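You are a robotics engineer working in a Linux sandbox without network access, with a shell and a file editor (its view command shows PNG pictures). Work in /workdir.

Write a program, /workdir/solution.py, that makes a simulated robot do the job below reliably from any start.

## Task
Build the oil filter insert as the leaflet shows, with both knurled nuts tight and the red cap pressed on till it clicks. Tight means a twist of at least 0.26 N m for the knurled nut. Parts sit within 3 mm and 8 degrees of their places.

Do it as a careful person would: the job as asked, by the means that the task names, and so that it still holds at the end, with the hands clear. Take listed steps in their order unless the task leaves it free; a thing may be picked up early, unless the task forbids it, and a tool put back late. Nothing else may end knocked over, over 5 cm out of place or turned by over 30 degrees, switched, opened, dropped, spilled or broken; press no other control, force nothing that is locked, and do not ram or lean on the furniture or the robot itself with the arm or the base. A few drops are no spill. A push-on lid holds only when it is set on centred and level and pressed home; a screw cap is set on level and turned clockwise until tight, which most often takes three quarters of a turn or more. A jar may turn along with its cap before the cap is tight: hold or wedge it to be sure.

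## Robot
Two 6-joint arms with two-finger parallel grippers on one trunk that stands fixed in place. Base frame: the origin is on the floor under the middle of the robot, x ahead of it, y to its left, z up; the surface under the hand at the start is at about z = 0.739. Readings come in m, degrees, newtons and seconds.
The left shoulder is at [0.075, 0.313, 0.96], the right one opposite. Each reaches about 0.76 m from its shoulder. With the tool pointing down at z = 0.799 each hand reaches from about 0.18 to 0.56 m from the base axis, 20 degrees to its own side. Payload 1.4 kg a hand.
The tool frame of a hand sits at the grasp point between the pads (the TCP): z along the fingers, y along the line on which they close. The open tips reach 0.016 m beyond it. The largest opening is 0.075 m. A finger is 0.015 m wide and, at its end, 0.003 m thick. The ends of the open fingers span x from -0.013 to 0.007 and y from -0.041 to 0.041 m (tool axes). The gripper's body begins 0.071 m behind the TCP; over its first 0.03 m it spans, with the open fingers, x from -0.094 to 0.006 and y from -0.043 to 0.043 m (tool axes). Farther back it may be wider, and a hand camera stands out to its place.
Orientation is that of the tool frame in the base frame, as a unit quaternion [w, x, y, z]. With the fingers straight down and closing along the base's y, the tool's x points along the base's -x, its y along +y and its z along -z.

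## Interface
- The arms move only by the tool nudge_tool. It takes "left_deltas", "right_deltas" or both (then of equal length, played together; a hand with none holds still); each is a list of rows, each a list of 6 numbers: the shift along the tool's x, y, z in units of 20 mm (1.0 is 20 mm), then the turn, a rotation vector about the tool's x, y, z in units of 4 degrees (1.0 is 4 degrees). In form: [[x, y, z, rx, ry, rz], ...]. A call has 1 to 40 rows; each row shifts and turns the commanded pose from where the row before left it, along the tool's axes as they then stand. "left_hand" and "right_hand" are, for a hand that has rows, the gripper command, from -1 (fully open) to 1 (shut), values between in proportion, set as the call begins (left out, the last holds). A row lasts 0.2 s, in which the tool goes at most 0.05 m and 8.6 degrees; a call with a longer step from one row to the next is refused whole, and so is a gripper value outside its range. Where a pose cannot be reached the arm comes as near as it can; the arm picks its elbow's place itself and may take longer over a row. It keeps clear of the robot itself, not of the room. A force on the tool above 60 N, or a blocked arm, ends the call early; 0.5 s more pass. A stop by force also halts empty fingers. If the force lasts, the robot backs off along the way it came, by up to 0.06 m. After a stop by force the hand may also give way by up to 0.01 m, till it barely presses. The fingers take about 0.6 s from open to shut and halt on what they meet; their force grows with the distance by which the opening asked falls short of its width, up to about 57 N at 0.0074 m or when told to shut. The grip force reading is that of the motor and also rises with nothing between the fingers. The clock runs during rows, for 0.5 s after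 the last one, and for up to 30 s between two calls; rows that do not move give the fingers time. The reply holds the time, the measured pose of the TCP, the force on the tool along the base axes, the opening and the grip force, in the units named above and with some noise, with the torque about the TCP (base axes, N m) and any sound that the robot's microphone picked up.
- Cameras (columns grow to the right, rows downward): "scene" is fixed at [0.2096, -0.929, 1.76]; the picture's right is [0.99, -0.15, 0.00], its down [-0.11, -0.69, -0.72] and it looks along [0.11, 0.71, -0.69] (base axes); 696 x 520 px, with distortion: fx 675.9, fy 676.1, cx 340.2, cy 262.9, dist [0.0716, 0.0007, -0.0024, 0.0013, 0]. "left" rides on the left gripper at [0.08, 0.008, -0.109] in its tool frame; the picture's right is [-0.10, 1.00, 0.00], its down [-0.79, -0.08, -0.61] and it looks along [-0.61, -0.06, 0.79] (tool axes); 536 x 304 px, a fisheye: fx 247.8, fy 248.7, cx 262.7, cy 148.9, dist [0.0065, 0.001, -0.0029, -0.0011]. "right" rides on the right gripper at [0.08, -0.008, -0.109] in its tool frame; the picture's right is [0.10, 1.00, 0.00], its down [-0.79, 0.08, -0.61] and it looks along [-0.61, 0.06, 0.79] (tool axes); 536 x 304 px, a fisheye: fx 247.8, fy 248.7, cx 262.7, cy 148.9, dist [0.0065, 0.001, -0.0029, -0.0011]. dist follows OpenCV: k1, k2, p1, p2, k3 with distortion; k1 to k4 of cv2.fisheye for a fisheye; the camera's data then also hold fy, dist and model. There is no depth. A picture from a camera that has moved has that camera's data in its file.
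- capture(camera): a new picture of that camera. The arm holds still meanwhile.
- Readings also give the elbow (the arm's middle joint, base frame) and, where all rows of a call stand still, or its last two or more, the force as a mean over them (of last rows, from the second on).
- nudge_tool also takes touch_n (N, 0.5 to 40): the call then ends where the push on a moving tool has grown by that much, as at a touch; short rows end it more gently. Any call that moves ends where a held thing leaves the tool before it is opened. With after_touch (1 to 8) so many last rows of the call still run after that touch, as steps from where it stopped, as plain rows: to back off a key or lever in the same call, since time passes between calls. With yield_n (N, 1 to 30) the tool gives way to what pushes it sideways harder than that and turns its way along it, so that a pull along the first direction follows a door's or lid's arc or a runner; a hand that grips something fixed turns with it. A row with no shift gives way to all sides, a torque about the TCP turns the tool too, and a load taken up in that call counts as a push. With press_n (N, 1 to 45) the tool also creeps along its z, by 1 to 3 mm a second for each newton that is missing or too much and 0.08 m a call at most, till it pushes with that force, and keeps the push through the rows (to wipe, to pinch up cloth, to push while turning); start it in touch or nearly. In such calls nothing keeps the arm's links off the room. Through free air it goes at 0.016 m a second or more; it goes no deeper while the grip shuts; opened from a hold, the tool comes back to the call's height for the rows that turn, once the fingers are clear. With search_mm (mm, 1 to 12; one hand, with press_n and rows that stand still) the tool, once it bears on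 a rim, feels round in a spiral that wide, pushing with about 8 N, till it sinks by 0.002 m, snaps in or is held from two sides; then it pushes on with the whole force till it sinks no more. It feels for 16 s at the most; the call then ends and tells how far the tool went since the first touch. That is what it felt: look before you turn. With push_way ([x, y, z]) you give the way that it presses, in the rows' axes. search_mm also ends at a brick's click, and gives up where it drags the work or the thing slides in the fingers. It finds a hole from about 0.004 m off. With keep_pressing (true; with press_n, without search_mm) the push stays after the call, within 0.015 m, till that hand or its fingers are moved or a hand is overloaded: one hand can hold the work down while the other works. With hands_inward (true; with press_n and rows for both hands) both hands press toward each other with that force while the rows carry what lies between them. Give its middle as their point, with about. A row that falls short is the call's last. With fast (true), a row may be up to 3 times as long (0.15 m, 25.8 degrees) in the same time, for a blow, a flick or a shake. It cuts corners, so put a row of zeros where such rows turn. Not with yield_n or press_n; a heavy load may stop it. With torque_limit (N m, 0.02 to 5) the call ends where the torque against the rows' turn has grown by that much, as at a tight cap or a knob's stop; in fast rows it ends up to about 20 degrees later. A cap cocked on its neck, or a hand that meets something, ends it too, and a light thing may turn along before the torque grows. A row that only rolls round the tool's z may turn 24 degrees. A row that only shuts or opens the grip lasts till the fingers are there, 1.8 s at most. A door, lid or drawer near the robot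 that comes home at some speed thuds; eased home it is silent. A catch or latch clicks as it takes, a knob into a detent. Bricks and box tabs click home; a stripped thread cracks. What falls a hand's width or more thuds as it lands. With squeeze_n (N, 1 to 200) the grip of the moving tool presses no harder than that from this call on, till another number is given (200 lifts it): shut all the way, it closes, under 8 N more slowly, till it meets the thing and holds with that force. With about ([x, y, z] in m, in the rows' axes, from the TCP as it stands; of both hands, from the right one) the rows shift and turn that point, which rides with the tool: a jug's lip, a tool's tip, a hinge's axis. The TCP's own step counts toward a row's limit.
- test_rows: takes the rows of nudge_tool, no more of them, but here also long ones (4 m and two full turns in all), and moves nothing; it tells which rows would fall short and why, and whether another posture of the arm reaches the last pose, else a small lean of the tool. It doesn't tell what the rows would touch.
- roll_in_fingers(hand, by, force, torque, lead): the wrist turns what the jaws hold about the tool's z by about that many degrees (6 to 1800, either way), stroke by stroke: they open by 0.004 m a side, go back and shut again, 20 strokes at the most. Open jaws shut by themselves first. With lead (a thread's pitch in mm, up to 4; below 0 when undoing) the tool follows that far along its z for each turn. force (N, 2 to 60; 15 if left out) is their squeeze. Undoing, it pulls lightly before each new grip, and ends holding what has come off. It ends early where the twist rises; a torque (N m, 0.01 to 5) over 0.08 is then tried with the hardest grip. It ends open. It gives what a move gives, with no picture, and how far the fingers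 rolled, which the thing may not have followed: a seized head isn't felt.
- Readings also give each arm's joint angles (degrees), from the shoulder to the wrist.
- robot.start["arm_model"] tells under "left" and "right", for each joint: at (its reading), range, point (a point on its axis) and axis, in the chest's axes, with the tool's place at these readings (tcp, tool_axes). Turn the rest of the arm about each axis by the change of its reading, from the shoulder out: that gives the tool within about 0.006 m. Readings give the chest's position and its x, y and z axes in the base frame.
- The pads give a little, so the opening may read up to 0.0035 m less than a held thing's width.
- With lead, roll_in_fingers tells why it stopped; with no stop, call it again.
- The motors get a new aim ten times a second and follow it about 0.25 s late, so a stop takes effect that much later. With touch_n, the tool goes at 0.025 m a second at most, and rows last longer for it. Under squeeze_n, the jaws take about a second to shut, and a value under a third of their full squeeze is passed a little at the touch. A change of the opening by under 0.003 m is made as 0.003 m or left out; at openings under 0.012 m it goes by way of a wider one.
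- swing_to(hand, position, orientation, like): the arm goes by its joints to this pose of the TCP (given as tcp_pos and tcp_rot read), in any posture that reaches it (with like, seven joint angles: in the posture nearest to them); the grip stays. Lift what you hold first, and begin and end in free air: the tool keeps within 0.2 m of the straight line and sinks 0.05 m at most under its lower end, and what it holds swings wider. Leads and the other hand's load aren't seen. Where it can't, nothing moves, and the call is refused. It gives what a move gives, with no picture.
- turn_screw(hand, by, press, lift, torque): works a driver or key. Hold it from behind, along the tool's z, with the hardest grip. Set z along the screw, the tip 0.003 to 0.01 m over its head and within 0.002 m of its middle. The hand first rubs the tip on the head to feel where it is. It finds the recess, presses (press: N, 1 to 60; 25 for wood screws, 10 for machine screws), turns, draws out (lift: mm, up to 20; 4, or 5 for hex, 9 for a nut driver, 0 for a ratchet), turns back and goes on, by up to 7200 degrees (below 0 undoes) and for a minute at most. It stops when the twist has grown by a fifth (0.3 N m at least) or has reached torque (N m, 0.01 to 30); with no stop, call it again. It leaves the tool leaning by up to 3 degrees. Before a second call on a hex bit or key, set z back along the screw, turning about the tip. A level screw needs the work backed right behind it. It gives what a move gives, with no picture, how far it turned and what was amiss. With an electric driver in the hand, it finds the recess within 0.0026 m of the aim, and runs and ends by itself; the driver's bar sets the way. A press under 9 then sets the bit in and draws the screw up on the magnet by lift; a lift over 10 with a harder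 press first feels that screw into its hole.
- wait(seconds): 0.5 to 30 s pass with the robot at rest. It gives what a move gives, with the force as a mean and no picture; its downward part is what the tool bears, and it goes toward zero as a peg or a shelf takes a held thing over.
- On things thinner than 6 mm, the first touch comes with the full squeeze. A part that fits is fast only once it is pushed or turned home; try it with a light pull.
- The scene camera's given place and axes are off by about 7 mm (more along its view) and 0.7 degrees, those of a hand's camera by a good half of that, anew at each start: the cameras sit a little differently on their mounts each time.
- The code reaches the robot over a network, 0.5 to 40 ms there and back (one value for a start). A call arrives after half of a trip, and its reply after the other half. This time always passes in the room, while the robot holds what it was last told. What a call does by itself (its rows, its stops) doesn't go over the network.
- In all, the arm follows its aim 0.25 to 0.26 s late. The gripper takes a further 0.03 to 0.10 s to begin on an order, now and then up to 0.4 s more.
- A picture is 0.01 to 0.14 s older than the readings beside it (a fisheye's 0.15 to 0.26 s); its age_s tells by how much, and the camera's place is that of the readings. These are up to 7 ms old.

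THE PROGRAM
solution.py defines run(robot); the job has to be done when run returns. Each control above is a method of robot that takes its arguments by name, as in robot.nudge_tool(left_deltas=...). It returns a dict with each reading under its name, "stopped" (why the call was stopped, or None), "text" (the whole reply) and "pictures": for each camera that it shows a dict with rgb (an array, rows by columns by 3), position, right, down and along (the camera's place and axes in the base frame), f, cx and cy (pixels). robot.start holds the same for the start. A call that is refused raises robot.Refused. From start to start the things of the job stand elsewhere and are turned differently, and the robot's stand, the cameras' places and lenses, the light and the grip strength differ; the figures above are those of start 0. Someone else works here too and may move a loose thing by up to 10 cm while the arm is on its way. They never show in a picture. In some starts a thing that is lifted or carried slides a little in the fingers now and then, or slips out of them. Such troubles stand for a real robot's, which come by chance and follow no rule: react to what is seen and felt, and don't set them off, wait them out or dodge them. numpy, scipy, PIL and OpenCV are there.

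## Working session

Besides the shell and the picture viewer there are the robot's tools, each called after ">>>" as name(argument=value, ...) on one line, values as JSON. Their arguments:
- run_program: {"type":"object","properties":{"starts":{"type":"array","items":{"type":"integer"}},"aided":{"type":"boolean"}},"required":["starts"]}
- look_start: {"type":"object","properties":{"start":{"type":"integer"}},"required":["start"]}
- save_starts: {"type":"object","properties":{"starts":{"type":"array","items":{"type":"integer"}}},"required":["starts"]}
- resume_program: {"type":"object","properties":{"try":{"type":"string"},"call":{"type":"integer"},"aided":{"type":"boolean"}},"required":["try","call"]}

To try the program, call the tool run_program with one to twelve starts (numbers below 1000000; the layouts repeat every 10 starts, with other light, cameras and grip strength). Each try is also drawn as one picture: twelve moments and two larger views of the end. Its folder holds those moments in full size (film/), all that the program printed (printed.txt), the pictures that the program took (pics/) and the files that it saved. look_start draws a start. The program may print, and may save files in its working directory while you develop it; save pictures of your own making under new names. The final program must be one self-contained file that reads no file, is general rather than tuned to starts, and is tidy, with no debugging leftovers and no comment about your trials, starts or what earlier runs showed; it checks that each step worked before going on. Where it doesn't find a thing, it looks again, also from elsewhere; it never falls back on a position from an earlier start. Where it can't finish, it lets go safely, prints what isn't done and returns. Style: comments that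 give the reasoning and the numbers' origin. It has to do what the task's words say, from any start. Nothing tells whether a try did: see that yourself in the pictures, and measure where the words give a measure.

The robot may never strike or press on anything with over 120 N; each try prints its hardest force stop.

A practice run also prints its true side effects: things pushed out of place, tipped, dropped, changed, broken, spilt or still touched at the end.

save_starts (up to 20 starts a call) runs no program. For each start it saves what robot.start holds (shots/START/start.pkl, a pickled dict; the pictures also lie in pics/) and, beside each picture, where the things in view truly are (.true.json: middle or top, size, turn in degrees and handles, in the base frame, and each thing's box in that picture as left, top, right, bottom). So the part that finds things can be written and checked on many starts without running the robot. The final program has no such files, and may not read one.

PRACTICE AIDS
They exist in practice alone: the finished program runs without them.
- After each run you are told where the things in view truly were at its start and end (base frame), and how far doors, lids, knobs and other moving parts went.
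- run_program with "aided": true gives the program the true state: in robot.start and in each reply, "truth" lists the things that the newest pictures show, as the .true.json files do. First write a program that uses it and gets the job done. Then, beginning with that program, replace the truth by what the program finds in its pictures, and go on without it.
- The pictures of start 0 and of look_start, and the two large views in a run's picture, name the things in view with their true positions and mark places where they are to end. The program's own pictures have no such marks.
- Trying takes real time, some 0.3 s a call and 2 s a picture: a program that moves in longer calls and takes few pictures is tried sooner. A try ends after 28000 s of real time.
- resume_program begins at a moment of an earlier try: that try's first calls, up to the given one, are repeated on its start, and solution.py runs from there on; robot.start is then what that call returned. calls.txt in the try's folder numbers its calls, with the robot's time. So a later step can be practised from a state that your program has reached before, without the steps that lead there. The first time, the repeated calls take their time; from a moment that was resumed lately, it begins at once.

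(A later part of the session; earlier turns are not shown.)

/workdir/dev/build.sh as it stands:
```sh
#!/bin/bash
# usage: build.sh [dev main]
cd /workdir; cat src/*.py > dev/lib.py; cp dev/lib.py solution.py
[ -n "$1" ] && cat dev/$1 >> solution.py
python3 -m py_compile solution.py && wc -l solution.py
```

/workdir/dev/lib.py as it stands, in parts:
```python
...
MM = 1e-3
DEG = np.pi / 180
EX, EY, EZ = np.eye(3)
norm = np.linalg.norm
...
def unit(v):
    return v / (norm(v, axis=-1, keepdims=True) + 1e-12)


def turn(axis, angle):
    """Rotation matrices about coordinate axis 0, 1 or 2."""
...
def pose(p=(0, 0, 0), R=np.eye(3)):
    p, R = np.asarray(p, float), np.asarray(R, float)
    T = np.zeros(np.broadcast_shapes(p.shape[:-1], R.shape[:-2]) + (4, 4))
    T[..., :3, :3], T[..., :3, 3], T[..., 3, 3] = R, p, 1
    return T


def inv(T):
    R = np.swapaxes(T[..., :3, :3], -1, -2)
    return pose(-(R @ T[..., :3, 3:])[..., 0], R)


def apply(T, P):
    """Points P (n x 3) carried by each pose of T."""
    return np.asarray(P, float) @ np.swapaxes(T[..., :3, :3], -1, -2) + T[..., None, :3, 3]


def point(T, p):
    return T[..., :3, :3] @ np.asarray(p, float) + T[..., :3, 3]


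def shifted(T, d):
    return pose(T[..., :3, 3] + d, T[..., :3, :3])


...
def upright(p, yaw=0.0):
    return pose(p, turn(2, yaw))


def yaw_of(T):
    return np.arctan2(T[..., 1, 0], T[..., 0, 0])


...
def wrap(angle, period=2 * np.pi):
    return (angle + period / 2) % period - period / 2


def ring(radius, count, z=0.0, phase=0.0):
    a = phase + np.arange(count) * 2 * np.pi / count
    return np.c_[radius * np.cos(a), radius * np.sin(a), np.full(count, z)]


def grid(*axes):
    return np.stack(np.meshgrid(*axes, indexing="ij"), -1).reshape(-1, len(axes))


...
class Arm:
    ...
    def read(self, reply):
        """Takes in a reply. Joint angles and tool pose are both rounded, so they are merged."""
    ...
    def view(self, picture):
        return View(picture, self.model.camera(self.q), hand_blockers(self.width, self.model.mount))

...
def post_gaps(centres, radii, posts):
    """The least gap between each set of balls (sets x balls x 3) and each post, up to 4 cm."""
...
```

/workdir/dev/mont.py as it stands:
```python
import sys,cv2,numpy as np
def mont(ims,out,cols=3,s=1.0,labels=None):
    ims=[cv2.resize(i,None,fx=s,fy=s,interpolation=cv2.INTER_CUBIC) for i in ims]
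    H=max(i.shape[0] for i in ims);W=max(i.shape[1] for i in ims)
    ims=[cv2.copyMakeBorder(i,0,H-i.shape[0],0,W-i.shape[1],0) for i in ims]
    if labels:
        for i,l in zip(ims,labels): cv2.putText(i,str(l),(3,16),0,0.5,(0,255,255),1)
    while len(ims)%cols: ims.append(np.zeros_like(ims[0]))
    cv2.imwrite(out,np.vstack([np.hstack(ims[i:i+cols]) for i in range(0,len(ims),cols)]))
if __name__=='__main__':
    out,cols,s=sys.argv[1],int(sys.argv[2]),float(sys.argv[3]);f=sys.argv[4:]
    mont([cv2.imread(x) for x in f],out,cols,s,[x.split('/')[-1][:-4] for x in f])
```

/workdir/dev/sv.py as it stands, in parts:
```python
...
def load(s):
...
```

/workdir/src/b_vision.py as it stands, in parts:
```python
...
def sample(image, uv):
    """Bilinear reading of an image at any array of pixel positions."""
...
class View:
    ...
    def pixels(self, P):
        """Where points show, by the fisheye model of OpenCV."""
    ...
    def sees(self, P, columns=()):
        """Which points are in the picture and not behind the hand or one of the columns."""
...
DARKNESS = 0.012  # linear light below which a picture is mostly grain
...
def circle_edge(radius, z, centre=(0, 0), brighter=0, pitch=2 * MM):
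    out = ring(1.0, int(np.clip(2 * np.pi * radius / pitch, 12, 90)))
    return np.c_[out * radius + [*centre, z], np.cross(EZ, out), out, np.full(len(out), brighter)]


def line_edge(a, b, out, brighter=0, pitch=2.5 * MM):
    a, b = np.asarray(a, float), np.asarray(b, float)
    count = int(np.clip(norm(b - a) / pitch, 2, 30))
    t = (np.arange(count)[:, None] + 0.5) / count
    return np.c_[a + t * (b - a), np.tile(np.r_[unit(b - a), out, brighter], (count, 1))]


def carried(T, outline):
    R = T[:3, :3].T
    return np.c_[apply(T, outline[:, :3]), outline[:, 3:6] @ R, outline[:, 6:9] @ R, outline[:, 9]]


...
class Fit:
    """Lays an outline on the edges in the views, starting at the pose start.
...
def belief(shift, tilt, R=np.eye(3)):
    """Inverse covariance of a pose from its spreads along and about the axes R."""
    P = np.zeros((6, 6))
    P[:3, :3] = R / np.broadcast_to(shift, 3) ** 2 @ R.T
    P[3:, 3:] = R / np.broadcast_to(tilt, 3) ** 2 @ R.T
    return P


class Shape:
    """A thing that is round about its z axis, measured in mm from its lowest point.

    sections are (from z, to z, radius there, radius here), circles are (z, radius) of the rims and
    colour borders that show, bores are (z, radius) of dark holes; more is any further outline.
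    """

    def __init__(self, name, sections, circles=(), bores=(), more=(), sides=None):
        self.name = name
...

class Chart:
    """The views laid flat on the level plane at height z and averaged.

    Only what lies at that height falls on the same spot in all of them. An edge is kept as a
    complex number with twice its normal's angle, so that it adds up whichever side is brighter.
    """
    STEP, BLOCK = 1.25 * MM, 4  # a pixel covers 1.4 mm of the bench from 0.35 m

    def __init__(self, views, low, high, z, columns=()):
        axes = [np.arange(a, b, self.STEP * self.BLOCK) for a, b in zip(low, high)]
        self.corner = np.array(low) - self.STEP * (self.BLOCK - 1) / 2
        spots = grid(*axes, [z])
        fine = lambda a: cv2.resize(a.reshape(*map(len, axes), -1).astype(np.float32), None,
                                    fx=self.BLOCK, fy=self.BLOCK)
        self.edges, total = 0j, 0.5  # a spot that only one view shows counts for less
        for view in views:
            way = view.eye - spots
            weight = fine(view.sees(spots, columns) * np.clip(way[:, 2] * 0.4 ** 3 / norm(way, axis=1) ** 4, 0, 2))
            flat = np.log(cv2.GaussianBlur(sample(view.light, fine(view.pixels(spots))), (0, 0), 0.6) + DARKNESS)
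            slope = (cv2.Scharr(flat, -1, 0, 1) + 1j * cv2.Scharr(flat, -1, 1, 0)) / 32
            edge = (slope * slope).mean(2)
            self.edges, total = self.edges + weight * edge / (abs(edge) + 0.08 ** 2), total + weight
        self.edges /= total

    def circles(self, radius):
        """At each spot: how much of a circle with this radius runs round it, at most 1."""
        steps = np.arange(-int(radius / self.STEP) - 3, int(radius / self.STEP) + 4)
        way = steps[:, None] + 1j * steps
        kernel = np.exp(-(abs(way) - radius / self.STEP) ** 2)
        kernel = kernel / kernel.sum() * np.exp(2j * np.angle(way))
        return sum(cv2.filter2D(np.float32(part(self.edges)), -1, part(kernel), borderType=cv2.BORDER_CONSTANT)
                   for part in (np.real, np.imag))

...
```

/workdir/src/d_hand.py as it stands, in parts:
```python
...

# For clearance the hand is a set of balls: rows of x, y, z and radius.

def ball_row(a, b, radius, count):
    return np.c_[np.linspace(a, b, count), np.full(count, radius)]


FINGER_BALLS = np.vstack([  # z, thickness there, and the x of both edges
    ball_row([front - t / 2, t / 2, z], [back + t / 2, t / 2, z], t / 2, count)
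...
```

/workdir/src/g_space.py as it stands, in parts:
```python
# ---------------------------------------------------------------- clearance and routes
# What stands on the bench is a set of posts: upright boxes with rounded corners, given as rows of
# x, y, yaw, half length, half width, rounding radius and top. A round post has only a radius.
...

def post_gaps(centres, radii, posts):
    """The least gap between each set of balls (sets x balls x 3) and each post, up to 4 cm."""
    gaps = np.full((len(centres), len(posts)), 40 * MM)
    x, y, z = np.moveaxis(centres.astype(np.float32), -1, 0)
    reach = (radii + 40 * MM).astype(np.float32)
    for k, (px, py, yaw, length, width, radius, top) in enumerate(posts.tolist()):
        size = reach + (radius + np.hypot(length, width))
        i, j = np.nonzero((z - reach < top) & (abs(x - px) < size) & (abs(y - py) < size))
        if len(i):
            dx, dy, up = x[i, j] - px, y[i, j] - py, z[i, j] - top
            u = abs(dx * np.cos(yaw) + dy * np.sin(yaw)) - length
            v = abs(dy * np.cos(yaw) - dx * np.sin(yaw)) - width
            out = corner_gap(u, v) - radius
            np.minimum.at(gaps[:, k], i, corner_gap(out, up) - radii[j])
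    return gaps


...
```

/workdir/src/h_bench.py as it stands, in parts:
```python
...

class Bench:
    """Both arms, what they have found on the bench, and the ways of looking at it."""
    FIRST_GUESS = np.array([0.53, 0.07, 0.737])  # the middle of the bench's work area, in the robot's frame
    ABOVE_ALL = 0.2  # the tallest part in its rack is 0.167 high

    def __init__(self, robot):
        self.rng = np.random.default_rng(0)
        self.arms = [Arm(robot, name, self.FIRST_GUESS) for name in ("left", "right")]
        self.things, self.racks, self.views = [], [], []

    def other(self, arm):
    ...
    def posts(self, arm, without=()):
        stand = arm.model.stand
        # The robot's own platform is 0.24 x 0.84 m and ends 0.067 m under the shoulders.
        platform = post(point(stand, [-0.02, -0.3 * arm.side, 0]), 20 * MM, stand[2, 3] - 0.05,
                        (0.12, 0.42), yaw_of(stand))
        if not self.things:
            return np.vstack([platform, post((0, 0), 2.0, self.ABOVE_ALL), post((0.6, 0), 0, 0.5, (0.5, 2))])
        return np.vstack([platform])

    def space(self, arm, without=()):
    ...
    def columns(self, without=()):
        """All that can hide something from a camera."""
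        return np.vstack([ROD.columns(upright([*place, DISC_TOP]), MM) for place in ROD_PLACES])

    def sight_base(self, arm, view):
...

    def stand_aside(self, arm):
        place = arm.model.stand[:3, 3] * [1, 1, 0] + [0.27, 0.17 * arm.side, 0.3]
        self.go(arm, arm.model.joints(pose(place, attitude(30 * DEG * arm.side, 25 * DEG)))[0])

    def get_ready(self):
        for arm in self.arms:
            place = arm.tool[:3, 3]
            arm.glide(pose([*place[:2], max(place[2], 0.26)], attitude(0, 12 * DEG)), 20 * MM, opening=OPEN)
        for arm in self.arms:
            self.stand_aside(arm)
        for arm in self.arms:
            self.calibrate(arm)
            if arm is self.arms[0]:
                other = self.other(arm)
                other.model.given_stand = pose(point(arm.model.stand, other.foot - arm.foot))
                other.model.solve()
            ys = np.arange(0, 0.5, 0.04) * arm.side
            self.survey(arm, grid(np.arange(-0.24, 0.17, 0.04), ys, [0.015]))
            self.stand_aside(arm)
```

View /workdir/tmp/m.png

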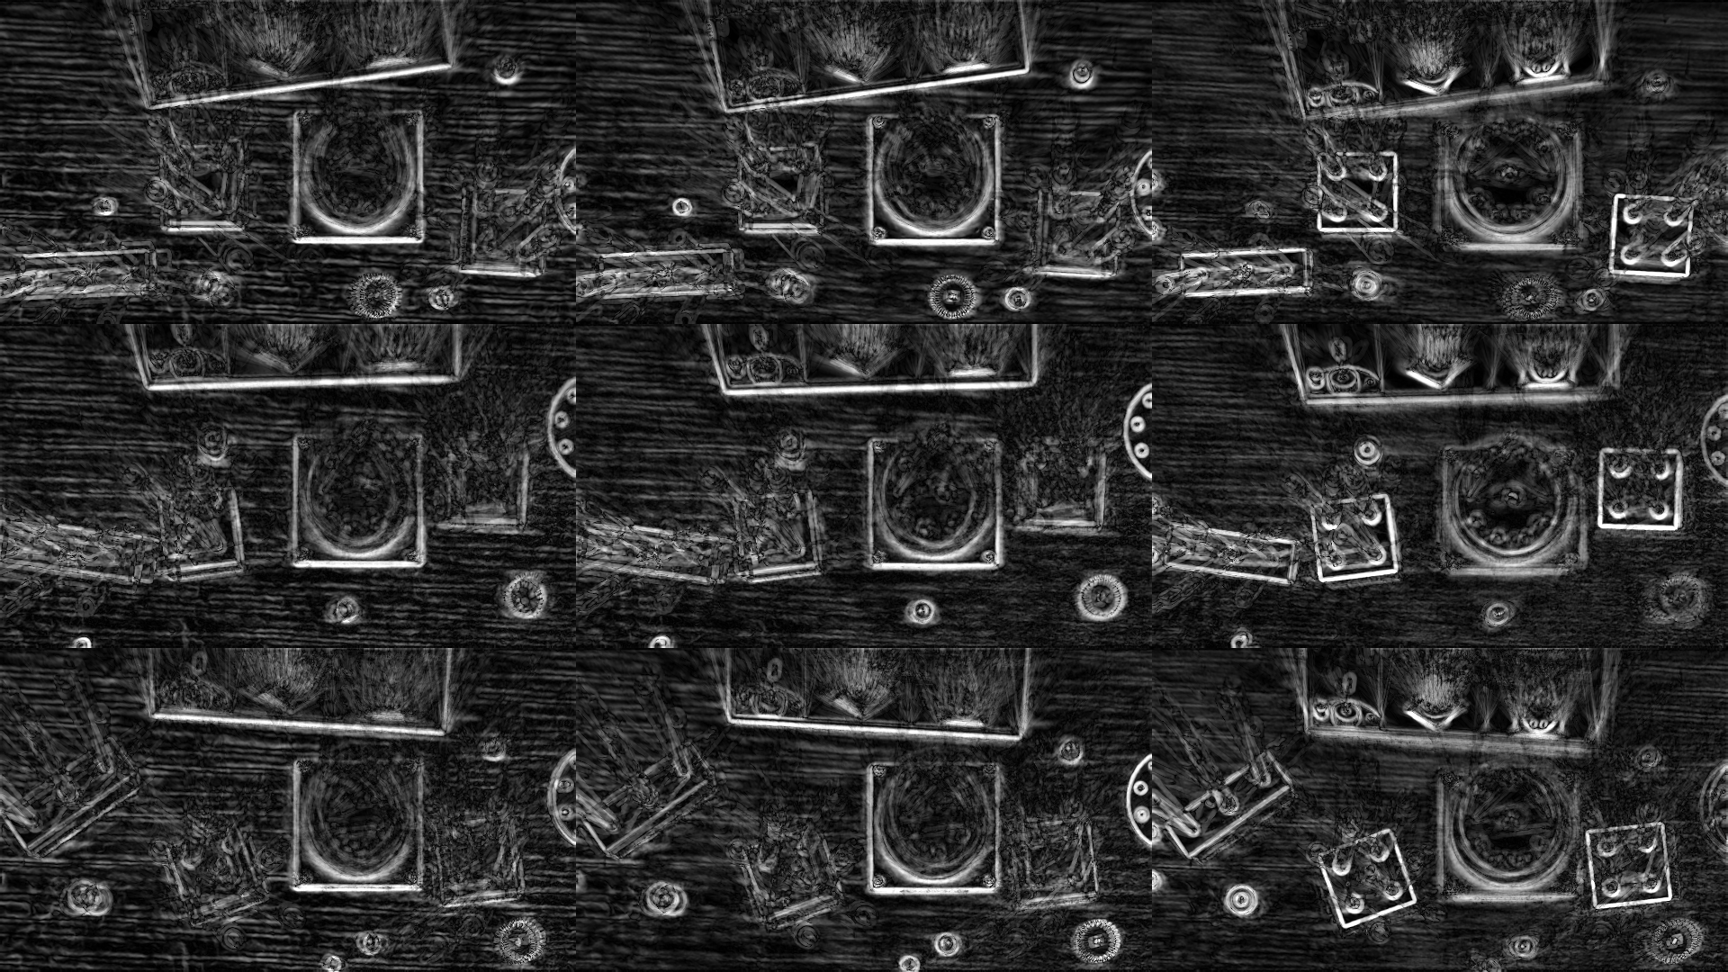

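```bash
cd /workdir; python3 - <<'E'
s=open('src/b_vision.py').read()
a=s.index("    def circles(self, radius):")
s=s[:a]+'''    def matches(self, outline, yaws, count):
        """The upright poses on the bench at which a level outline meets the most edges."""
        outline = outline[::len(outline) // 150 + 1]
        pad = int(norm(outline[:, :2], axis=1).max() / self.STEP) + 2
        padded, (rows, columns) = np.pad(self.edges.astype(np.complex64), pad), self.edges.shape
        best, best_yaw = np.zeros((2, rows, columns))
        for yaw in yaws:
            score = 0
            for row in carried(upright((0, 0, 0), yaw), outline):
                i, j = pad + np.round(row[:2] / self.STEP).astype(int)
                score += padded[i:i + rows, j:j + columns] * complex(row[6], -row[7]) ** 2
            best_yaw[score.real > best] = yaw
            best = np.maximum(best, score.real)
        cells = np.argwhere(best == maximum_filter(best, 2 * max(pad // 2, 6) + 1))
        cells = cells[np.argsort(-best[tuple(cells.T)])[:count]]
        return [upright([*(self.corner + cell * self.STEP), 0], best_yaw[tuple(cell)]) for cell in cells]
'''
s=s.replace('''def carried(T, outline):''','''def box_edge(half, z, brighter=0, pitch=2.5 * MM):
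    corners = np.array([[1, 1, 0], [-1, 1, 0], [-1, -1, 0], [1, -1, 0], [1, 1, 0]]) * [*half, 0] + z * EZ
    return np.vstack([line_edge(a, b, np.cross(unit(b - a), EZ), brighter, pitch)
                      for a, b in zip(corners, corners[1:])])


def carried(T, outline):''')
# Shape moves to the parts file
a=s.index("class Shape:"); b=s.index("class Chart:")
shape=s[a:b]; s=s[:a]+s[b:]
open('src/b_vision.py','w').write(s)
E
cat > src/c_parts.py <<'E'


# ---------------------------------------------------------------- the kit
# For clearance, what stands on the bench is a set of posts: upright boxes with rounded corners,
# as rows of x, y, yaw, half length, half width, rounding radius and top.

def post(centre, radius, top, half=(0, 0), yaw=0.0):
    return np.array([[centre[0], centre[1], yaw, *half, radius, top]])


def ball_row(a, b, radius, count):
    return np.c_[np.linspace(a, b, count), np.full(count, radius)]


class Shape:
    """A part that is round about its z axis, measured in mm from its lowest point.

    sections are (from z, to z, radius there, radius here), circles are (z, radius) of the rims and
    colour borders that show, bores are (z, radius) of dark holes; more is any further outline.
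    face is the height of the edges by which it is searched for, holds are the heights at which
    the fingers may take it, and period is the turn after which it looks and fits the same.
    """

    def __init__(self, name, sections, circles=(), bores=(), more=(), sides=None,
                 face=0, holds=(), period=0):
        self.name, self.face, self.holds, self.period = name, face * MM, np.array(holds) * MM, period * DEG
        self.sections = np.array(sections, float) * MM
        self.sides = self.sections if sides is None else self.sections[list(sides)]
        self.height, self.radius = self.sections[:, 1].max(), self.sections[:, 2:].max()
        edges = [circle_edge(r * MM, z * MM) for z, r in circles]
        edges += [circle_edge(r * MM, z * MM, brighter=1) for z, r in bores]
        self.edges = np.vstack(edges + list(more) + [np.zeros((0, 10))])
        self.balls = np.vstack([self.section_balls(*section) for section in self.sections])

    @staticmethod
    def section_balls(low, high, *radii):
        radius, half = max(radii), (high - low) / 2
        if half >= radius:
            return ball_row((low + radius) * EZ, (high - radius) * EZ, radius, int(2 * half / radius))
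        centres = ring(radius - half, int(radius / (3 * MM)) + 3, low + half)
        return np.c_[centres, np.full(len(centres), half)]

    def width_at(self, z):
        """What the pads, 8 mm to either side of z, close on."""
        low, high = self.sections[:, :2].T
        return 2 * self.sections[(low < z + 8 * MM) & (high > z - 8 * MM), 2:].max()

    def columns(self, T, grow=0.0):
        low, high, radius = self.sections[:, 0], self.sections[:, 1], self.sections[:, 2:]
        radius = radius.max(1) if grow >= 0 else radius.min(1)
        return np.c_[T[:3, 3] + np.outer(low - grow, T[:3, 2]), np.tile(T[:3, 2], (len(low), 1)),
                     high - low + 2 * grow, radius + grow]

    def posts(self, T):
        axis, rows = T[:3, 2], []
        level = norm(axis[:2])
        for low, high, *radii in self.sections:
            middle, half = point(T, (low + high) / 2 * EZ), (high - low) / 2
            top = middle[2] + half * abs(axis[2]) + max(radii) * level
            # Seen from above, a leaning cylinder is a box whose corners are the rounder the steeper it is.
            corner = max(radii) * abs(axis[2])
            rows.append(post(middle, corner, top, (half * level, max(radii) - corner),
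                             np.arctan2(axis[1], axis[0])))
        return np.vstack(rows)

    def outline(self, view, T, others=()):
        """The edges that show in the view with the thing at T among other columns."""
        eye = point(inv(T), view.eye)
        far, bearing = np.hypot(eye[0], eye[1]) + 1e-9, np.arctan2(eye[1], eye[0])
        edges = [self.edges]
        for low, high, r0, r1 in self.sides:
            grazing = (r0 + (eye[2] - low) * (r1 - r0) / (high - low)) / far
            for side in (-1, 1) if abs(grazing) < 0.9 else ():
                out = turn(2, bearing + side * np.arccos(grazing))[:, 0]
                edges.append(line_edge(out * r0 + EZ * low, out * r1 + EZ * high, out))
        outline = carried(T, np.vstack(edges))
        hiding = np.vstack([self.columns(T, -0.15 * MM), np.reshape(others, (-1, 8))])
        return outline[view.sees(outline[:, :3], hiding)]


class Block(Shape):
    """A rack: a box on the bench, with its half sides and its top in mm."""

    def __init__(self, name, half, top, period):
        self.half = np.array(half) * MM
        super().__init__(name, [(0, top, min(half), min(half))], more=[box_edge(self.half, top * MM)],
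                         sides=[], face=top, period=period)

    def posts(self, T):
        return post(T[:3, 3], 0, self.height, self.half, yaw_of(T))


class Thing:
    """A shape at its pose T; depth is how far it has to rise to come free of what it sits in."""

    def __init__(self, shape, T, depth=0.0):
        self.shape, self.T, self.depth = shape, T, depth

    @property
    def place(self):
        return self.T[:3, 3]


DISC_TOP = 40 * MM
PITCH_RADIUS = 60 * MM
STATIONS = ring(PITCH_RADIUS, 10, phase=np.pi / 2)[:, :2]
ROD_PLACES, SOCKETS = STATIONS[[0, 5]], STATIONS[[1, 2, 3, 4, 6, 7, 8, 9]]
BASE = Shape("base", [(8, 40, 78, 78)], circles=[(40, 78)], bores=[(40, 12.3)], sides=[],
             more=[circle_edge(8.3 * MM, DISC_TOP, s, 1) for s in SOCKETS])
BASE_FOOT = Block("base", (90, 90), 10, 90)
ROD = Shape("rod", [(0, 116, 4, 4), (116, 122, 4, 1.75)])
RACK = Block("candle rack", (53, 53), 24, 90)
HOLDER = Block("shaft holder", (26, 88), 32, 180)
BUSH = Shape("bush", [(0, 20, 12, 12), (20, 29, 18, 18)], circles=[(0, 12), (20, 18), (29, 18)],
             bores=[(29, 7.5)], face=29, holds=[26])
SHAFT = Shape("shaft", [(0, 26, 7, 7), (26, 31, 12, 12), (31, 106, 9, 9), (106, 138, 6.5, 6.5),
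                        (138, 151, 6, 6), (151, 161, 2.5, 2.5)],
              circles=[(26, 12), (31, 12), (106, 9)], sides=[0, 1, 2, 3], holds=[50, 70, 92, 122], period=90)
CANDLE = Shape("candle", [(0, 16, 7.5, 7.5), (16, 22, 11, 11), (22, 110, 10, 10), (110, 116, 11, 11),
                          (116, 127, 6.75, 3.25)],
               circles=[(16, 11), (22, 11), (110, 11), (116, 11), (127, 3.25)], sides=[0, 1, 2, 3],
               holds=[55, 78, 98, 112])
TUBE = Shape("tube", [(0, 100, 8, 8)], circles=[(0, 8), (100, 8)], bores=[(100, 5.2)], holds=[50, 70, 85, 94])
PLATE = Shape("top plate", [(0, 6, 75, 75), (6, 22, 17.5, 17.5)], circles=[(6, 75), (22, 17.5)],
              bores=[(22, 7)], sides=[1], face=6, holds=[15], period=180,
              more=[circle_edge(7.5 * MM, 6 * MM, s) for s in SOCKETS]
              + [circle_edge(r * MM, 6 * MM, s) for s in ROD_PLACES for r in (4.5, 8.5)])
NUT = Shape("nut", [(0, 16, 13, 13)], circles=[(0, 13), (16, 13)], bores=[(16, 4)], face=16, holds=[9])
GEAR = Shape("gear", [(0, 14, 27, 27)], circles=[(14, 25)], sides=[], face=14, holds=[8], period=90,
             more=[box_edge((5.25 * MM, 5.25 * MM), 14 * MM, 1, MM)])
CAP = Shape("cap", [(0, 13, 9, 9), (13, 15, 9, 7)], circles=[(0, 9), (13, 9)], sides=[0], face=13, holds=[8])
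E
python3 - <<'E'
s=open('/workdir/src/d_hand.py').read()
s=s.replace('''def ball_row(a, b, radius, count):
    return np.c_[np.linspace(a, b, count), np.full(count, radius)]


''','').replace("rows of x, y, z and radius.\n\n","rows of x, y, z and radius.\n")
open('/workdir/src/d_hand.py','w').write('\n'+s)
s=open('/workdir/src/g_space.py').read()
a=s.index("# What stands on the bench"); b=s.index("def post_gaps")
open('/workdir/src/g_space.py','w').write('\n'+s[:a]+'\n'+s[b:])
E
dev/build.sh; cat > dev/t15.py <<'E'
from sv import *
import sys
def find(V,things,shape,k,low=(-.26,-.47),high=(.22,.5)):
    cols=np.vstack([t.shape.columns(t.T,MM) for t in things])
    ol=shape.edges[abs(shape.edges[:,2]-shape.face)<MM];size=norm(ol[:,:2],axis=1).max()
    if shape is GEAR: size=.01
    yaws=np.arange(-shape.period/2,shape.period/2+1e-6,2*MM/size)
    res=[]
    for T in Chart(V,low,high,shape.face,cols).matches(ol,yaws,k+4):
        VV=[v for v in V if norm(v.eye-T[:3,3])<.48]
        f=Fit(VV,lambda v,T:shape.outline(v,T,cols),T,belief([3*MM,3*MM,.3*MM],[1e-4,1e-4,.05 if shape.period else 1e-4]),windows=(3,2,1.5));res.append(f)
    print(shape.name,' '.join('%d'%(f.support*100) for f in res),end=' | ')
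    return [Thing(shape,f.T) for f in res[:k]]
out={}
for s in range(10):
    V,M,W,tr,d=load(s);t=time.time();print(s,end=' ')
    things=[Thing(BASE,np.eye(4)),Thing(BASE_FOOT,np.eye(4))]+[Thing(ROD,upright([*p,.04])) for p in ROD_PLACES]
    for r in find(V,things,RACK,2): things+=[r]+[Thing(CANDLE,r.T@pose([x*.028,y*.028,.008])) for x in (-1,1) for y in (-1,1)]
    for r in find(V,things,HOLDER,1): things+=[r,Thing(SHAFT,r.T@pose([0,0,.006]))]+[Thing(TUBE,r.T@pose([0,y*.058,.032])) for y in (-1,1)]
    for sh,k in ((PLATE,1),(GEAR,1),(BUSH,1),(NUT,2),(CAP,1)): things+=find(V,things,sh,k)
    E=[]
    for n,c,y in tr:
        if n=='clamping nut': continue
        b=min(things[4:],key=lambda t:norm(t.place[:2]-c[:2])+isinstance(t.shape,Block));E.append(norm(b.place[:2]-c[:2])*1e3)
        if b.shape.period: print('%.1f'%(wrap(yaw_of(b.T)-y,b.shape.period)/DEG),end=' ')
    print('max err %.1f'%max(E),'%.0fs'%(time.time()-t));out[s]=[(t.shape.name,t.T) for t in things[4:]]
pickle.dump(out,open('../tmp/things.pkl','wb'))
E
cd dev; python3 t15.py
```

```text
1111 solution.py
0 candle rack 73 64 37 37 45 35 | shaft holder 73 43 38 35 31 | top plate 84 21 20 25 26 | gear 77 35 39 22 38 | bush 77 41 50 40 40 | nut 91 69 34 44 31 40 | cap 72 46 49 44 44 | 0.6 -89.9 -0.2 max err 4.2 32s
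1 candle rack 64 63 43 32 53 35 | shaft holder 70 31 29 38 30 | top plate 73 25 33 25 25 | gear 74 45 23 27 27 | bush 72 37 51 38 44 | nut 81 82 33 35 34 26 | cap 89 45 50 54 44 | -0.3 -89.9 -9.4 max err 4.4 33s
2 candle rack 68 73 37 34 35 30 | shaft holder 66 44 39 34 34 | top plate 76 25 27 27 27 | gear 67 43 39 28 38 | bush 72 44 47 37 42 | nut 78 81 45 29 45 28 | cap 86 56 43 43 49 | 0.3 -53.6 -0.6 max err 4.0 32s
3 candle rack 65 63 44 36 44 41 | shaft holder 73 43 44 35 36 | top plate 77 31 26 31 26 | gear 79 42 50 24 28 | bush 66 43 46 49 38 | nut 79 81 25 32 46 33 | cap 61 48 70 45 49 | -0.3 -18.2 -0.1 max err 4.8 29s
4 candle rack 62 70 37 40 36 37 | shaft holder 76 36 39 32 32 | top plate 90 33 34 27 29 | gear 75 30 33 30 31 | bush 71 40 47 44 49 | nut 84 87 29 35 38 43 | cap 73 52 60 46 56 | -0.3 89.6 2.7 max err 4.5 33s
5 candle rack 70 69 42 28 51 48 | shaft holder 65 37 36 30 38 | top plate 92 34 31 29 31 | gear 81 42 33 29 26 | bush 76 58 47 43 35 | nut 86 76 42 38 33 39 | cap 83 50 48 81 68 | -0.0 89.6 0.0 max err 4.4 35s
6 candle rack 66 61 40 38 39 36 | shaft holder 63 31 41 44 31 | top plate 73 23 22 26 22 | gear 72 31 39 21 32 | bush 70 51 38 30 41 | nut 74 71 38 34 40 30 | cap 53 60 52 55 64 | 0.6 -54.0 -1.3 11.6 max err 97.2 38s
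7 candle rack 73 68 36 44 37 54 | shaft holder 66 37 39 34 36 | top plate 93 28 24 30 27 | gear 79 26 29 33 31 | bush 74 48 41 43 38 | nut 83 80 40 46 37 32 | cap 88 48 46 50 54 | -0.1 -89.5 0.7 max err 4.3 35s
8 candle rack 61 66 35 40 47 37 | shaft holder 71 34 38 37 41 | top plate 92 31 27 24 31 | gear 72 23 41 26 30 | bush 72 58 46 42 35 | nut 85 80 39 35 35 34 | cap 74 46 66 81 46 | 0.1 -89.5 -3.3 max err 3.2 35s
9 candle rack 72 62 44 39 43 45 | shaft holder 73 44 41 42 33 | top plate 78 29 29 31 34 | gear 80 28 51 40 23 | bush 67 50 51 36 43 | nut 85 84 32 42 40 50 | cap 65 44 48 69 49 | 0.5 89.8 3.9 max err 3.7 37s
```

```bash
cd /workdir/dev; cat > t16.py <<'E'
from sv import *
TH=pickle.load(open('../tmp/things.pkl','rb'));A={};D=[]
def flat(V,T,z,w,n=600):
    P=apply(T,grid(np.linspace(w,-w,n),np.linspace(w,-w,n),[z]));acc=0;k=0
    for v in V:
        e=v.eye-T[:3,3]
        if norm(e)<.45 and e[2]/norm(e)>.8 and v.sees(P[::n*50+77]).all(): im=sample(v.light,v.pixels(P));acc=acc+im;k+=1
    return (acc,k)
for s in range(10):
    V,M,W,tr,d=load(s);th=TH[s]
    for n,c,y in tr:
        if n in('gear wheel','top plate'):
            T=[T for m,T in th if m==n or m==n[:4]][0];A.setdefault(n,[]).append(flat(V,upright(T[:3,3],y),*((.014,.03) if n[0]=='g' else (.006,.08))))
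        if n in('distance tube','drive shaft'): print(n[:6],point(inv([T for m,T in th if m=='shaft holder'][0]),c)[:2]*1e3,end=' ')
    print()
mont([np.uint8((sum(x[0] for x in a)/sum(x[1] for x in a)).reshape(600,600,3)[...,::-1]**(1/2.2)*255) for a in A.values()],'../tmp/m.png',2)
E
python3 t16.py
```

```text
distan [ 0.97 54.43] distan [ -0.48 -62.18] drive  [ 0.25 -3.87] 
distan [ 0.63 53.91] distan [ -0.01 -62.37] drive  [ 0.31 -4.23] 
distan [ 0.56 54.09] distan [  1.19 -61.83] drive  [ 0.38 -3.96] 
distan [ 1.11 53.39] distan [  0.68 -61.97] drive  [ 0.43 -4.83] 
distan [ 0.53 53.55] distan [  0.06 -62.14] drive  [ 0.78 -4.43] 
distan [ 0.77 54.13] distan [ -0.05 -62.08] drive  [ 0.63 -4.39] 
distan [ 0.7  55.62] distan [ -0.36 -60.65] drive  [ 0.17 -2.51] 
distan [ 0.52 53.75] distan [  0.69 -61.87] drive  [ 0.65 -3.56] 
distan [-0.33 61.21] distan [ -0.46 -55.6 ] drive  [-0.13  3.23] 
distan [ 0.21 60.91] distan [ -0.35 -54.3 ] drive  [0.23 3.71] 
```

View /workdir/tmp/m.png

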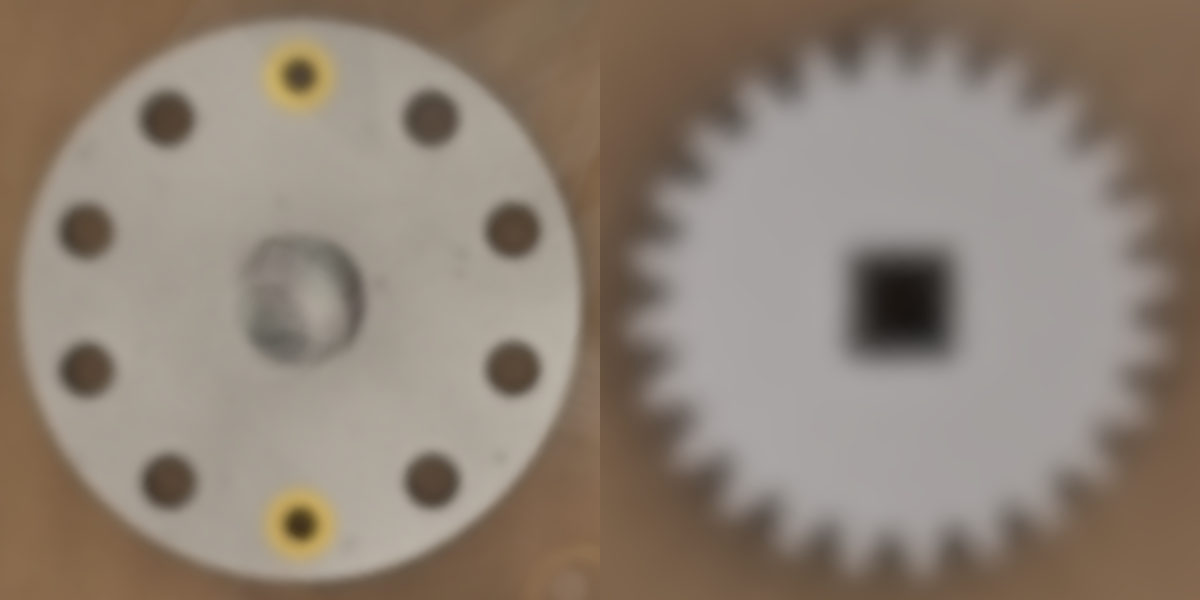

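```bash
cd /workdir; python3 - <<'E'
s=open('src/b_vision.py').read()
s=s.replace('''        self.edges, total = 0j, 0.5  # a spot that only one view shows counts for less
''','''        self.edges, self.colour, total = 0j, 0.0, 0.5  # a spot that only one view shows counts for less
''').replace('''            self.edges, total = self.edges + weight * edge / (abs(edge) + 0.08 ** 2), total + weight
        self.edges /= total
''','''            self.edges += weight * edge / (abs(edge) + 0.08 ** 2)
            self.colour += weight[..., None] * flat
            total += weight
        self.edges /= total
        self.colour /= total[..., None]
''')
a=s.index("    def matches(self")
s=s[:a]+'''    def matches(self, outline, yaws, count, paint=None):
        """The upright poses on the bench at which a level outline meets the most edges.

        paint is (spots, hue): at these spots, the logarithms of the colour times hue should make 1.
        """
        outline = outline[::len(outline) // 150 + 1]
        pad = int(norm(outline[:, :2], axis=1).max() / self.STEP) + 2
        spots, hue = paint or (np.zeros((1, 3)), np.zeros(3))
        edges, tint = np.pad(self.edges, pad), np.pad(np.clip(self.colour @ hue, 0, 1), pad)
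        rows, columns = self.edges.shape

        def mean_at(field, points, weights):
            cells = pad + np.round(points[:, :2] / self.STEP).astype(int)
            return sum(field[i:i + rows, j:j + columns] * weight
                       for (i, j), weight in zip(cells, weights.tolist())).real / len(cells)

        best, best_yaw = np.zeros((2, rows, columns))
        for yaw in yaws:
            turned = carried(upright((0, 0, 0), yaw), outline)
            score = mean_at(edges, turned, (turned[:, 6] - 1j * turned[:, 7]) ** 2)
            score += mean_at(tint, spots @ turn(2, yaw).T, np.ones(len(spots)))
            best_yaw[score > best] = yaw
            best = np.maximum(best, score)
        cells = np.argwhere(best == maximum_filter(best, 2 * max(pad // 2, 6) + 1))
        cells = cells[np.argsort(-best[tuple(cells.T)])[:count]]
        return [upright([*(self.corner + cell * self.STEP), 0], best_yaw[tuple(cell)]) for cell in cells]
'''
open('src/b_vision.py','w').write(s)
s=open('src/c_parts.py').read()
s=s.replace("face=0, holds=(), period=0):","face=0, holds=(), period=0, paint=None):").replace("        self.sections = np.array(sections, float) * MM\n","        self.sections, self.paint = np.array(sections, float) * MM, paint\n")
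s=s.replace("(26, 88), 32","(26, 84), 32")
s=s.replace('''for r in (4.5, 8.5)])''','''for r in (4.5, 9)],
              paint=(np.vstack([ring(7 * MM, 6, 6 * MM) + [*s, 0] for s in ROD_PLACES]), YELLOW))''')
s=s.replace('''circles=[(14, 25)], sides=[], face=14, holds=[8], period=90,
             more=[box_edge((5.25 * MM, 5.25 * MM), 14 * MM, 1, MM)])''','''sides=[], face=14, holds=[8], period=90,
             more=[box_edge((5.25 * MM, 5.25 * MM), 14 * MM, 1, 0.7 * MM), gear_teeth()])''')
s=s.replace("face=13, holds=[8])","face=13, holds=[8],\n            paint=(ring(5 * MM, 8, 15 * MM), RED))")
s=s.replace('''DISC_TOP = 40 * MM
''','''def gear_teeth():
    """24 teeth between the radii of 23 and 27 mm; the first is 4.5 degrees from the square's axis."""
    angles = (15 * np.arange(24)[:, None] + 4.5 + [-4.7, -1.7, 1.7, 4.7]).ravel() * DEG
    corners = turn(2, angles)[:, :, 0] * np.tile([23, 27, 27, 23], 24)[:, None] * MM + 14 * MM * EZ
    along = unit(np.roll(corners, -1, 0) - corners)
    return np.c_[(np.roll(corners, -1, 0) + corners) / 2, along, np.cross(along, EZ), np.zeros(96)]


# Weights for the logarithms of red, green and blue light: the cap has 9 times as much red as green,
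# and the plate's rings a fifth as much blue as red and green.
RED, YELLOW = np.array([1, -1, 0]) / np.log(9), np.array([0.5, 0.5, -1]) / np.log(5)
DISC_TOP = 40 * MM
''')
open('src/c_parts.py','w').write(s)

s=open('src/h_bench.py').read()
s=s.replace('''        self.things, self.racks, self.views = [], [], []
''','''        self.things = [Thing(BASE, np.eye(4)), Thing(BASE_FOOT, np.eye(4))]
        self.things += [Thing(ROD, upright([*place, DISC_TOP])) for place in ROD_PLACES]
        self.views = []
        # Until the bench has been looked over, the hands stay above all of it and short of its back.
        self.fences = np.vstack([post((0, 0), 2.0, self.ABOVE_ALL), post((0.6, 0), 0, 0.5, (0.5, 2))])
''')
s=s.replace('''        if not self.things:
            return np.vstack([platform, post((0, 0), 2.0, self.ABOVE_ALL), post((0.6, 0), 0, 0.5, (0.5, 2))])
        return np.vstack([platform])
''','''        return np.vstack([platform, self.fences] + [t.shape.posts(t.T) for t in self.standing(without)])

    def standing(self, without=()):
        return [t for t in self.things if t not in without and all(t is not arm.held for arm in self.arms)]
''')
s=s.replace('''        return np.vstack([ROD.columns(upright([*place, DISC_TOP]), MM) for place in ROD_PLACES])
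''','''        for arm in self.arms:
            if arm.held:
                arm.held.T = arm.tool @ arm.grip
        return np.vstack([t.shape.columns(shifted(t.T, -2 * MM * EZ), MM) for t in self.things if t not in without])
''')
s=s.replace('''    def stand_aside(self, arm):''','''    def find(self, shape, views, count=1, zone=WORK_AREA):
        """Adds to the things up to count more of this shape that stand upright in the zone."""
        columns, found = self.columns(), []
        face = shape.edges[abs(shape.edges[:, 2] - shape.face) < MM]
        yaws = np.arange(0, shape.period + 1e-6, 1.25 * MM / norm(face[:, :2], axis=1).max())
        on_bench = belief([3 * MM, 3 * MM, 0.3 * MM], [1e-4, 1e-4, 3 * DEG if shape.period else 1e-4])
        for T in Chart(views, *zone, shape.face, columns).matches(face, yaws, count + 4, shape.paint):
            near = [view for view in views if norm(view.eye - T[:3, 3]) < 0.48]
            fit = Fit(near, lambda v, T: shape.outline(v, T, columns), T, on_bench, windows=(3, 2, 1.5))
            others = np.vstack([t.shape.posts(t.T) for t in self.standing()])
            free = post_gaps(fit.T[None, None, :3, 3], np.array([shape.radius]), others).min() > -3 * MM
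            if len(found) < count and free and fit.support > 0.5 and shape.tint(near, fit.T, columns) > 0.55:
                found.append(Thing(shape, fit.T))
                self.things.append(found[-1])
        return found

    def take_stock(self):
        """Finds the racks with what they hold, the loose parts, and the leaflet behind them."""
        for rack in self.find(RACK, self.views, 2) + self.find(HOLDER, self.views):
            self.things += [Thing(shape, rack.T @ pose(np.array(place) * MM), depth * MM)
                            for shape, place, depth in STOWAGE[rack.shape]]
        for shape, count in ((PLATE, 1), (GEAR, 1), (BUSH, 1), (NUT, 2), (CAP, 1)):
            self.find(shape, self.views, count)
        # The leaflet is 0.42 m wide and leans back by 25 degrees or more: a flight of steps covers it.
        foot = line_edge(-0.21 * EY, 0.21 * EY, EX)
        T = Chart(self.views, (0.04, -0.45), (0.3, 0.45), 0, self.columns()).matches(
            foot, np.arange(-25, 25, 0.4) * DEG, 1)[0]
        steps = [post(point(T, [0.2 + 0.02 * k, 0, 0]), 0, 0.043 * (k + 1), (0.2, 0.215), yaw_of(T)) for k in range(7)]
        # Left and right of the work area lie the things of other jobs, the taller ones toward the back.
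        (_, right), (_, left) = WORK_AREA
        self.fences = np.vstack(steps + [post((x, y), 0, top, (0.25, 0.3))
                                         for y in (right - 0.28, left + 0.31) for x, top in ((0, 0.04), (0.31, 0.15))])

    def stand_aside(self, arm):''')
s=s.replace('''class Bench:''','''WORK_AREA = ((-0.25, -0.46), (0.22, 0.495))  # the part of the bench that belongs to this job


class Bench:''')
open('src/h_bench.py','w').write('\n'+s)
s=open('src/c_parts.py').read()
s=s.replace('''

class Block(Shape):''','''
    def tint(self, views, T, others=()):
        """About 1 where the views show the shape's paint, if it has any, with the thing at T."""
        if self.paint is None:
            return 1.0
        spots, hue = apply(T, self.paint[0]), self.paint[1]
        light = np.vstack([sample(v.light, v.pixels(spots))[v.sees(spots, others)] for v in views] + [np.ones(3)])
        return np.median(np.log(light + DARKNESS) @ hue)


class Block(Shape):''')
s+='''STOWAGE = {  # what each rack holds: shape, where its foot is, and how deep it sits, in mm
    RACK: [(CANDLE, (x, y, 8), 16) for x in (-28, 28) for y in (-28, 28)],
    HOLDER: [(SHAFT, (0, 0, 6), 26), (TUBE, (0, -58, 32), 40), (TUBE, (0, 58, 32), 40)]}
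'''
open('src/c_parts.py','w').write(s)
E
cat > dev/ck.py <<'E'
"""checkpoints: pickle the job without robot; classes and shapes by name"""
import pickle,io
def dump(obj,path,G):
    names={id(v):k for k,v in G.items() if (isinstance(v,type) and v.__module__==G['Thing'].__module__) or isinstance(v,G['Shape'])}
    class P(pickle.Pickler):
        def persistent_id(s,o):
            if id(o) in names: return names[id(o)]
            if type(o).__name__ in('Rec','Fake'): return '@robot'
        def reducer_override(s,o):
            if isinstance(o,G['View']): return (G['View'],(o.picture,o.T,o.blockers))
            return NotImplemented
    with open(path,'wb') as f: P(f,4).dump(obj)
def load(path,G,robot=None):
    class U(pickle.Unpickler):
        def persistent_load(s,k): return robot if k=='@robot' else G[k]
    return U(open(path,'rb')).load()
E
dev/build.sh; cat dev/fake.py; cat > dev/t17.py <<'E'
from sv import *
import ck,sys
class Fake: pass
for s in map(int,sys.argv[1:]):
    V,M,W,tr,d=load(s);t=time.time();print(s,end=' ')
    r=Fake();r.start=pickle.load(open(f'../shots/{s}/start.pkl','rb'));b=Bench(r);b.views=V
    last=[x for x in d['log'] if x[1]!='capture'][-1][3]
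    for a,m in zip(b.arms,M): a.model=m;a.read(last);a.aim=a.q
    b.take_stock();E=[]
    for n,c,y in tr:
        if n=='clamping nut': continue
        x=min(b.things[4:],key=lambda t:norm(t.place[:2]-c[:2])+isinstance(t.shape,Block));E.append(norm(x.place[:2]-c[:2])*1e3)
        if x.shape.period: print('%.1f'%(wrap(yaw_of(x.T)-y,x.shape.period)/DEG),end=' ')
    print('n',len(b.things),'max err %.1f'%max(E),'tint',[round(x.shape.tint(V,x.T,b.columns([x])),2) for x in b.things if x.shape.paint],b.fences[0,:3],'calls',d['log'][-1][0],'%.0fs'%(time.time()-t))
    ck.dump(dict(b.__dict__,W=W),f'../tmp/ck{s}.pkl',vars(lib))
E
cd dev; python3 t17.py 0 1 2 3 4 & python3 t17.py 5 6 7 8 9; wait
```

```text
1193 solution.py
"""kinematic stand-in for the robot: no pictures of use, only for crash testing planners"""
0 0.6 -89.9 0.3 n 24 max err 1.2 tint [np.float64(0.62), np.float64(0.74)] [0.33 0.11 0.14] calls 100 41s
1 -0.2 -89.9 n 23 max err 74.2 tint [np.float64(0.86), np.float64(0.88)] [ 0.31 -0.11 -0.07] calls 105 42s
2 0.3 -89.7 n 23 max err 104.5 tint [np.float64(0.57), np.float64(0.69)] [0.32 0.13 0.24] calls 102 41s
3 -0.2 89.8 n 23 max err 125.2 tint [np.float64(0.69), np.float64(0.64)] [0.37 0.08 0.02] calls 90 37s
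4 -0.3 89.6 0.6 n 24 max err 1.7 tint [np.float64(0.73), np.float64(0.73)] [ 0.37 -0.06 -0.16] calls 96 39s
5 0.0 89.6 0.6 n 24 max err 1.3 tint [np.float64(0.58), np.float64(0.73)] [ 0.34 -0.06  0.09] calls 99 41s
6 0.6 89.9 -0.0 n 24 max err 1.6 tint [np.float64(0.79), np.float64(0.74)] [0.35 0.01 0.02] calls 105 42s
7 -0.2 -89.5 0.6 n 24 max err 1.5 tint [np.float64(0.61), np.float64(0.95)] [ 0.34 -0.02  0.1 ] calls 99 41s
8 0.1 -89.5 0.6 n 24 max err 1.4 tint [np.float64(0.65), np.float64(0.9)] [ 0.34  0.08 -0.06] calls 99 40s
9 0.4 89.8 0.6 n 24 max err 1.4 tint [np.float64(0.61), np.float64(0.89)] [ 0.37 -0.04  0.02] calls 105 42s
```

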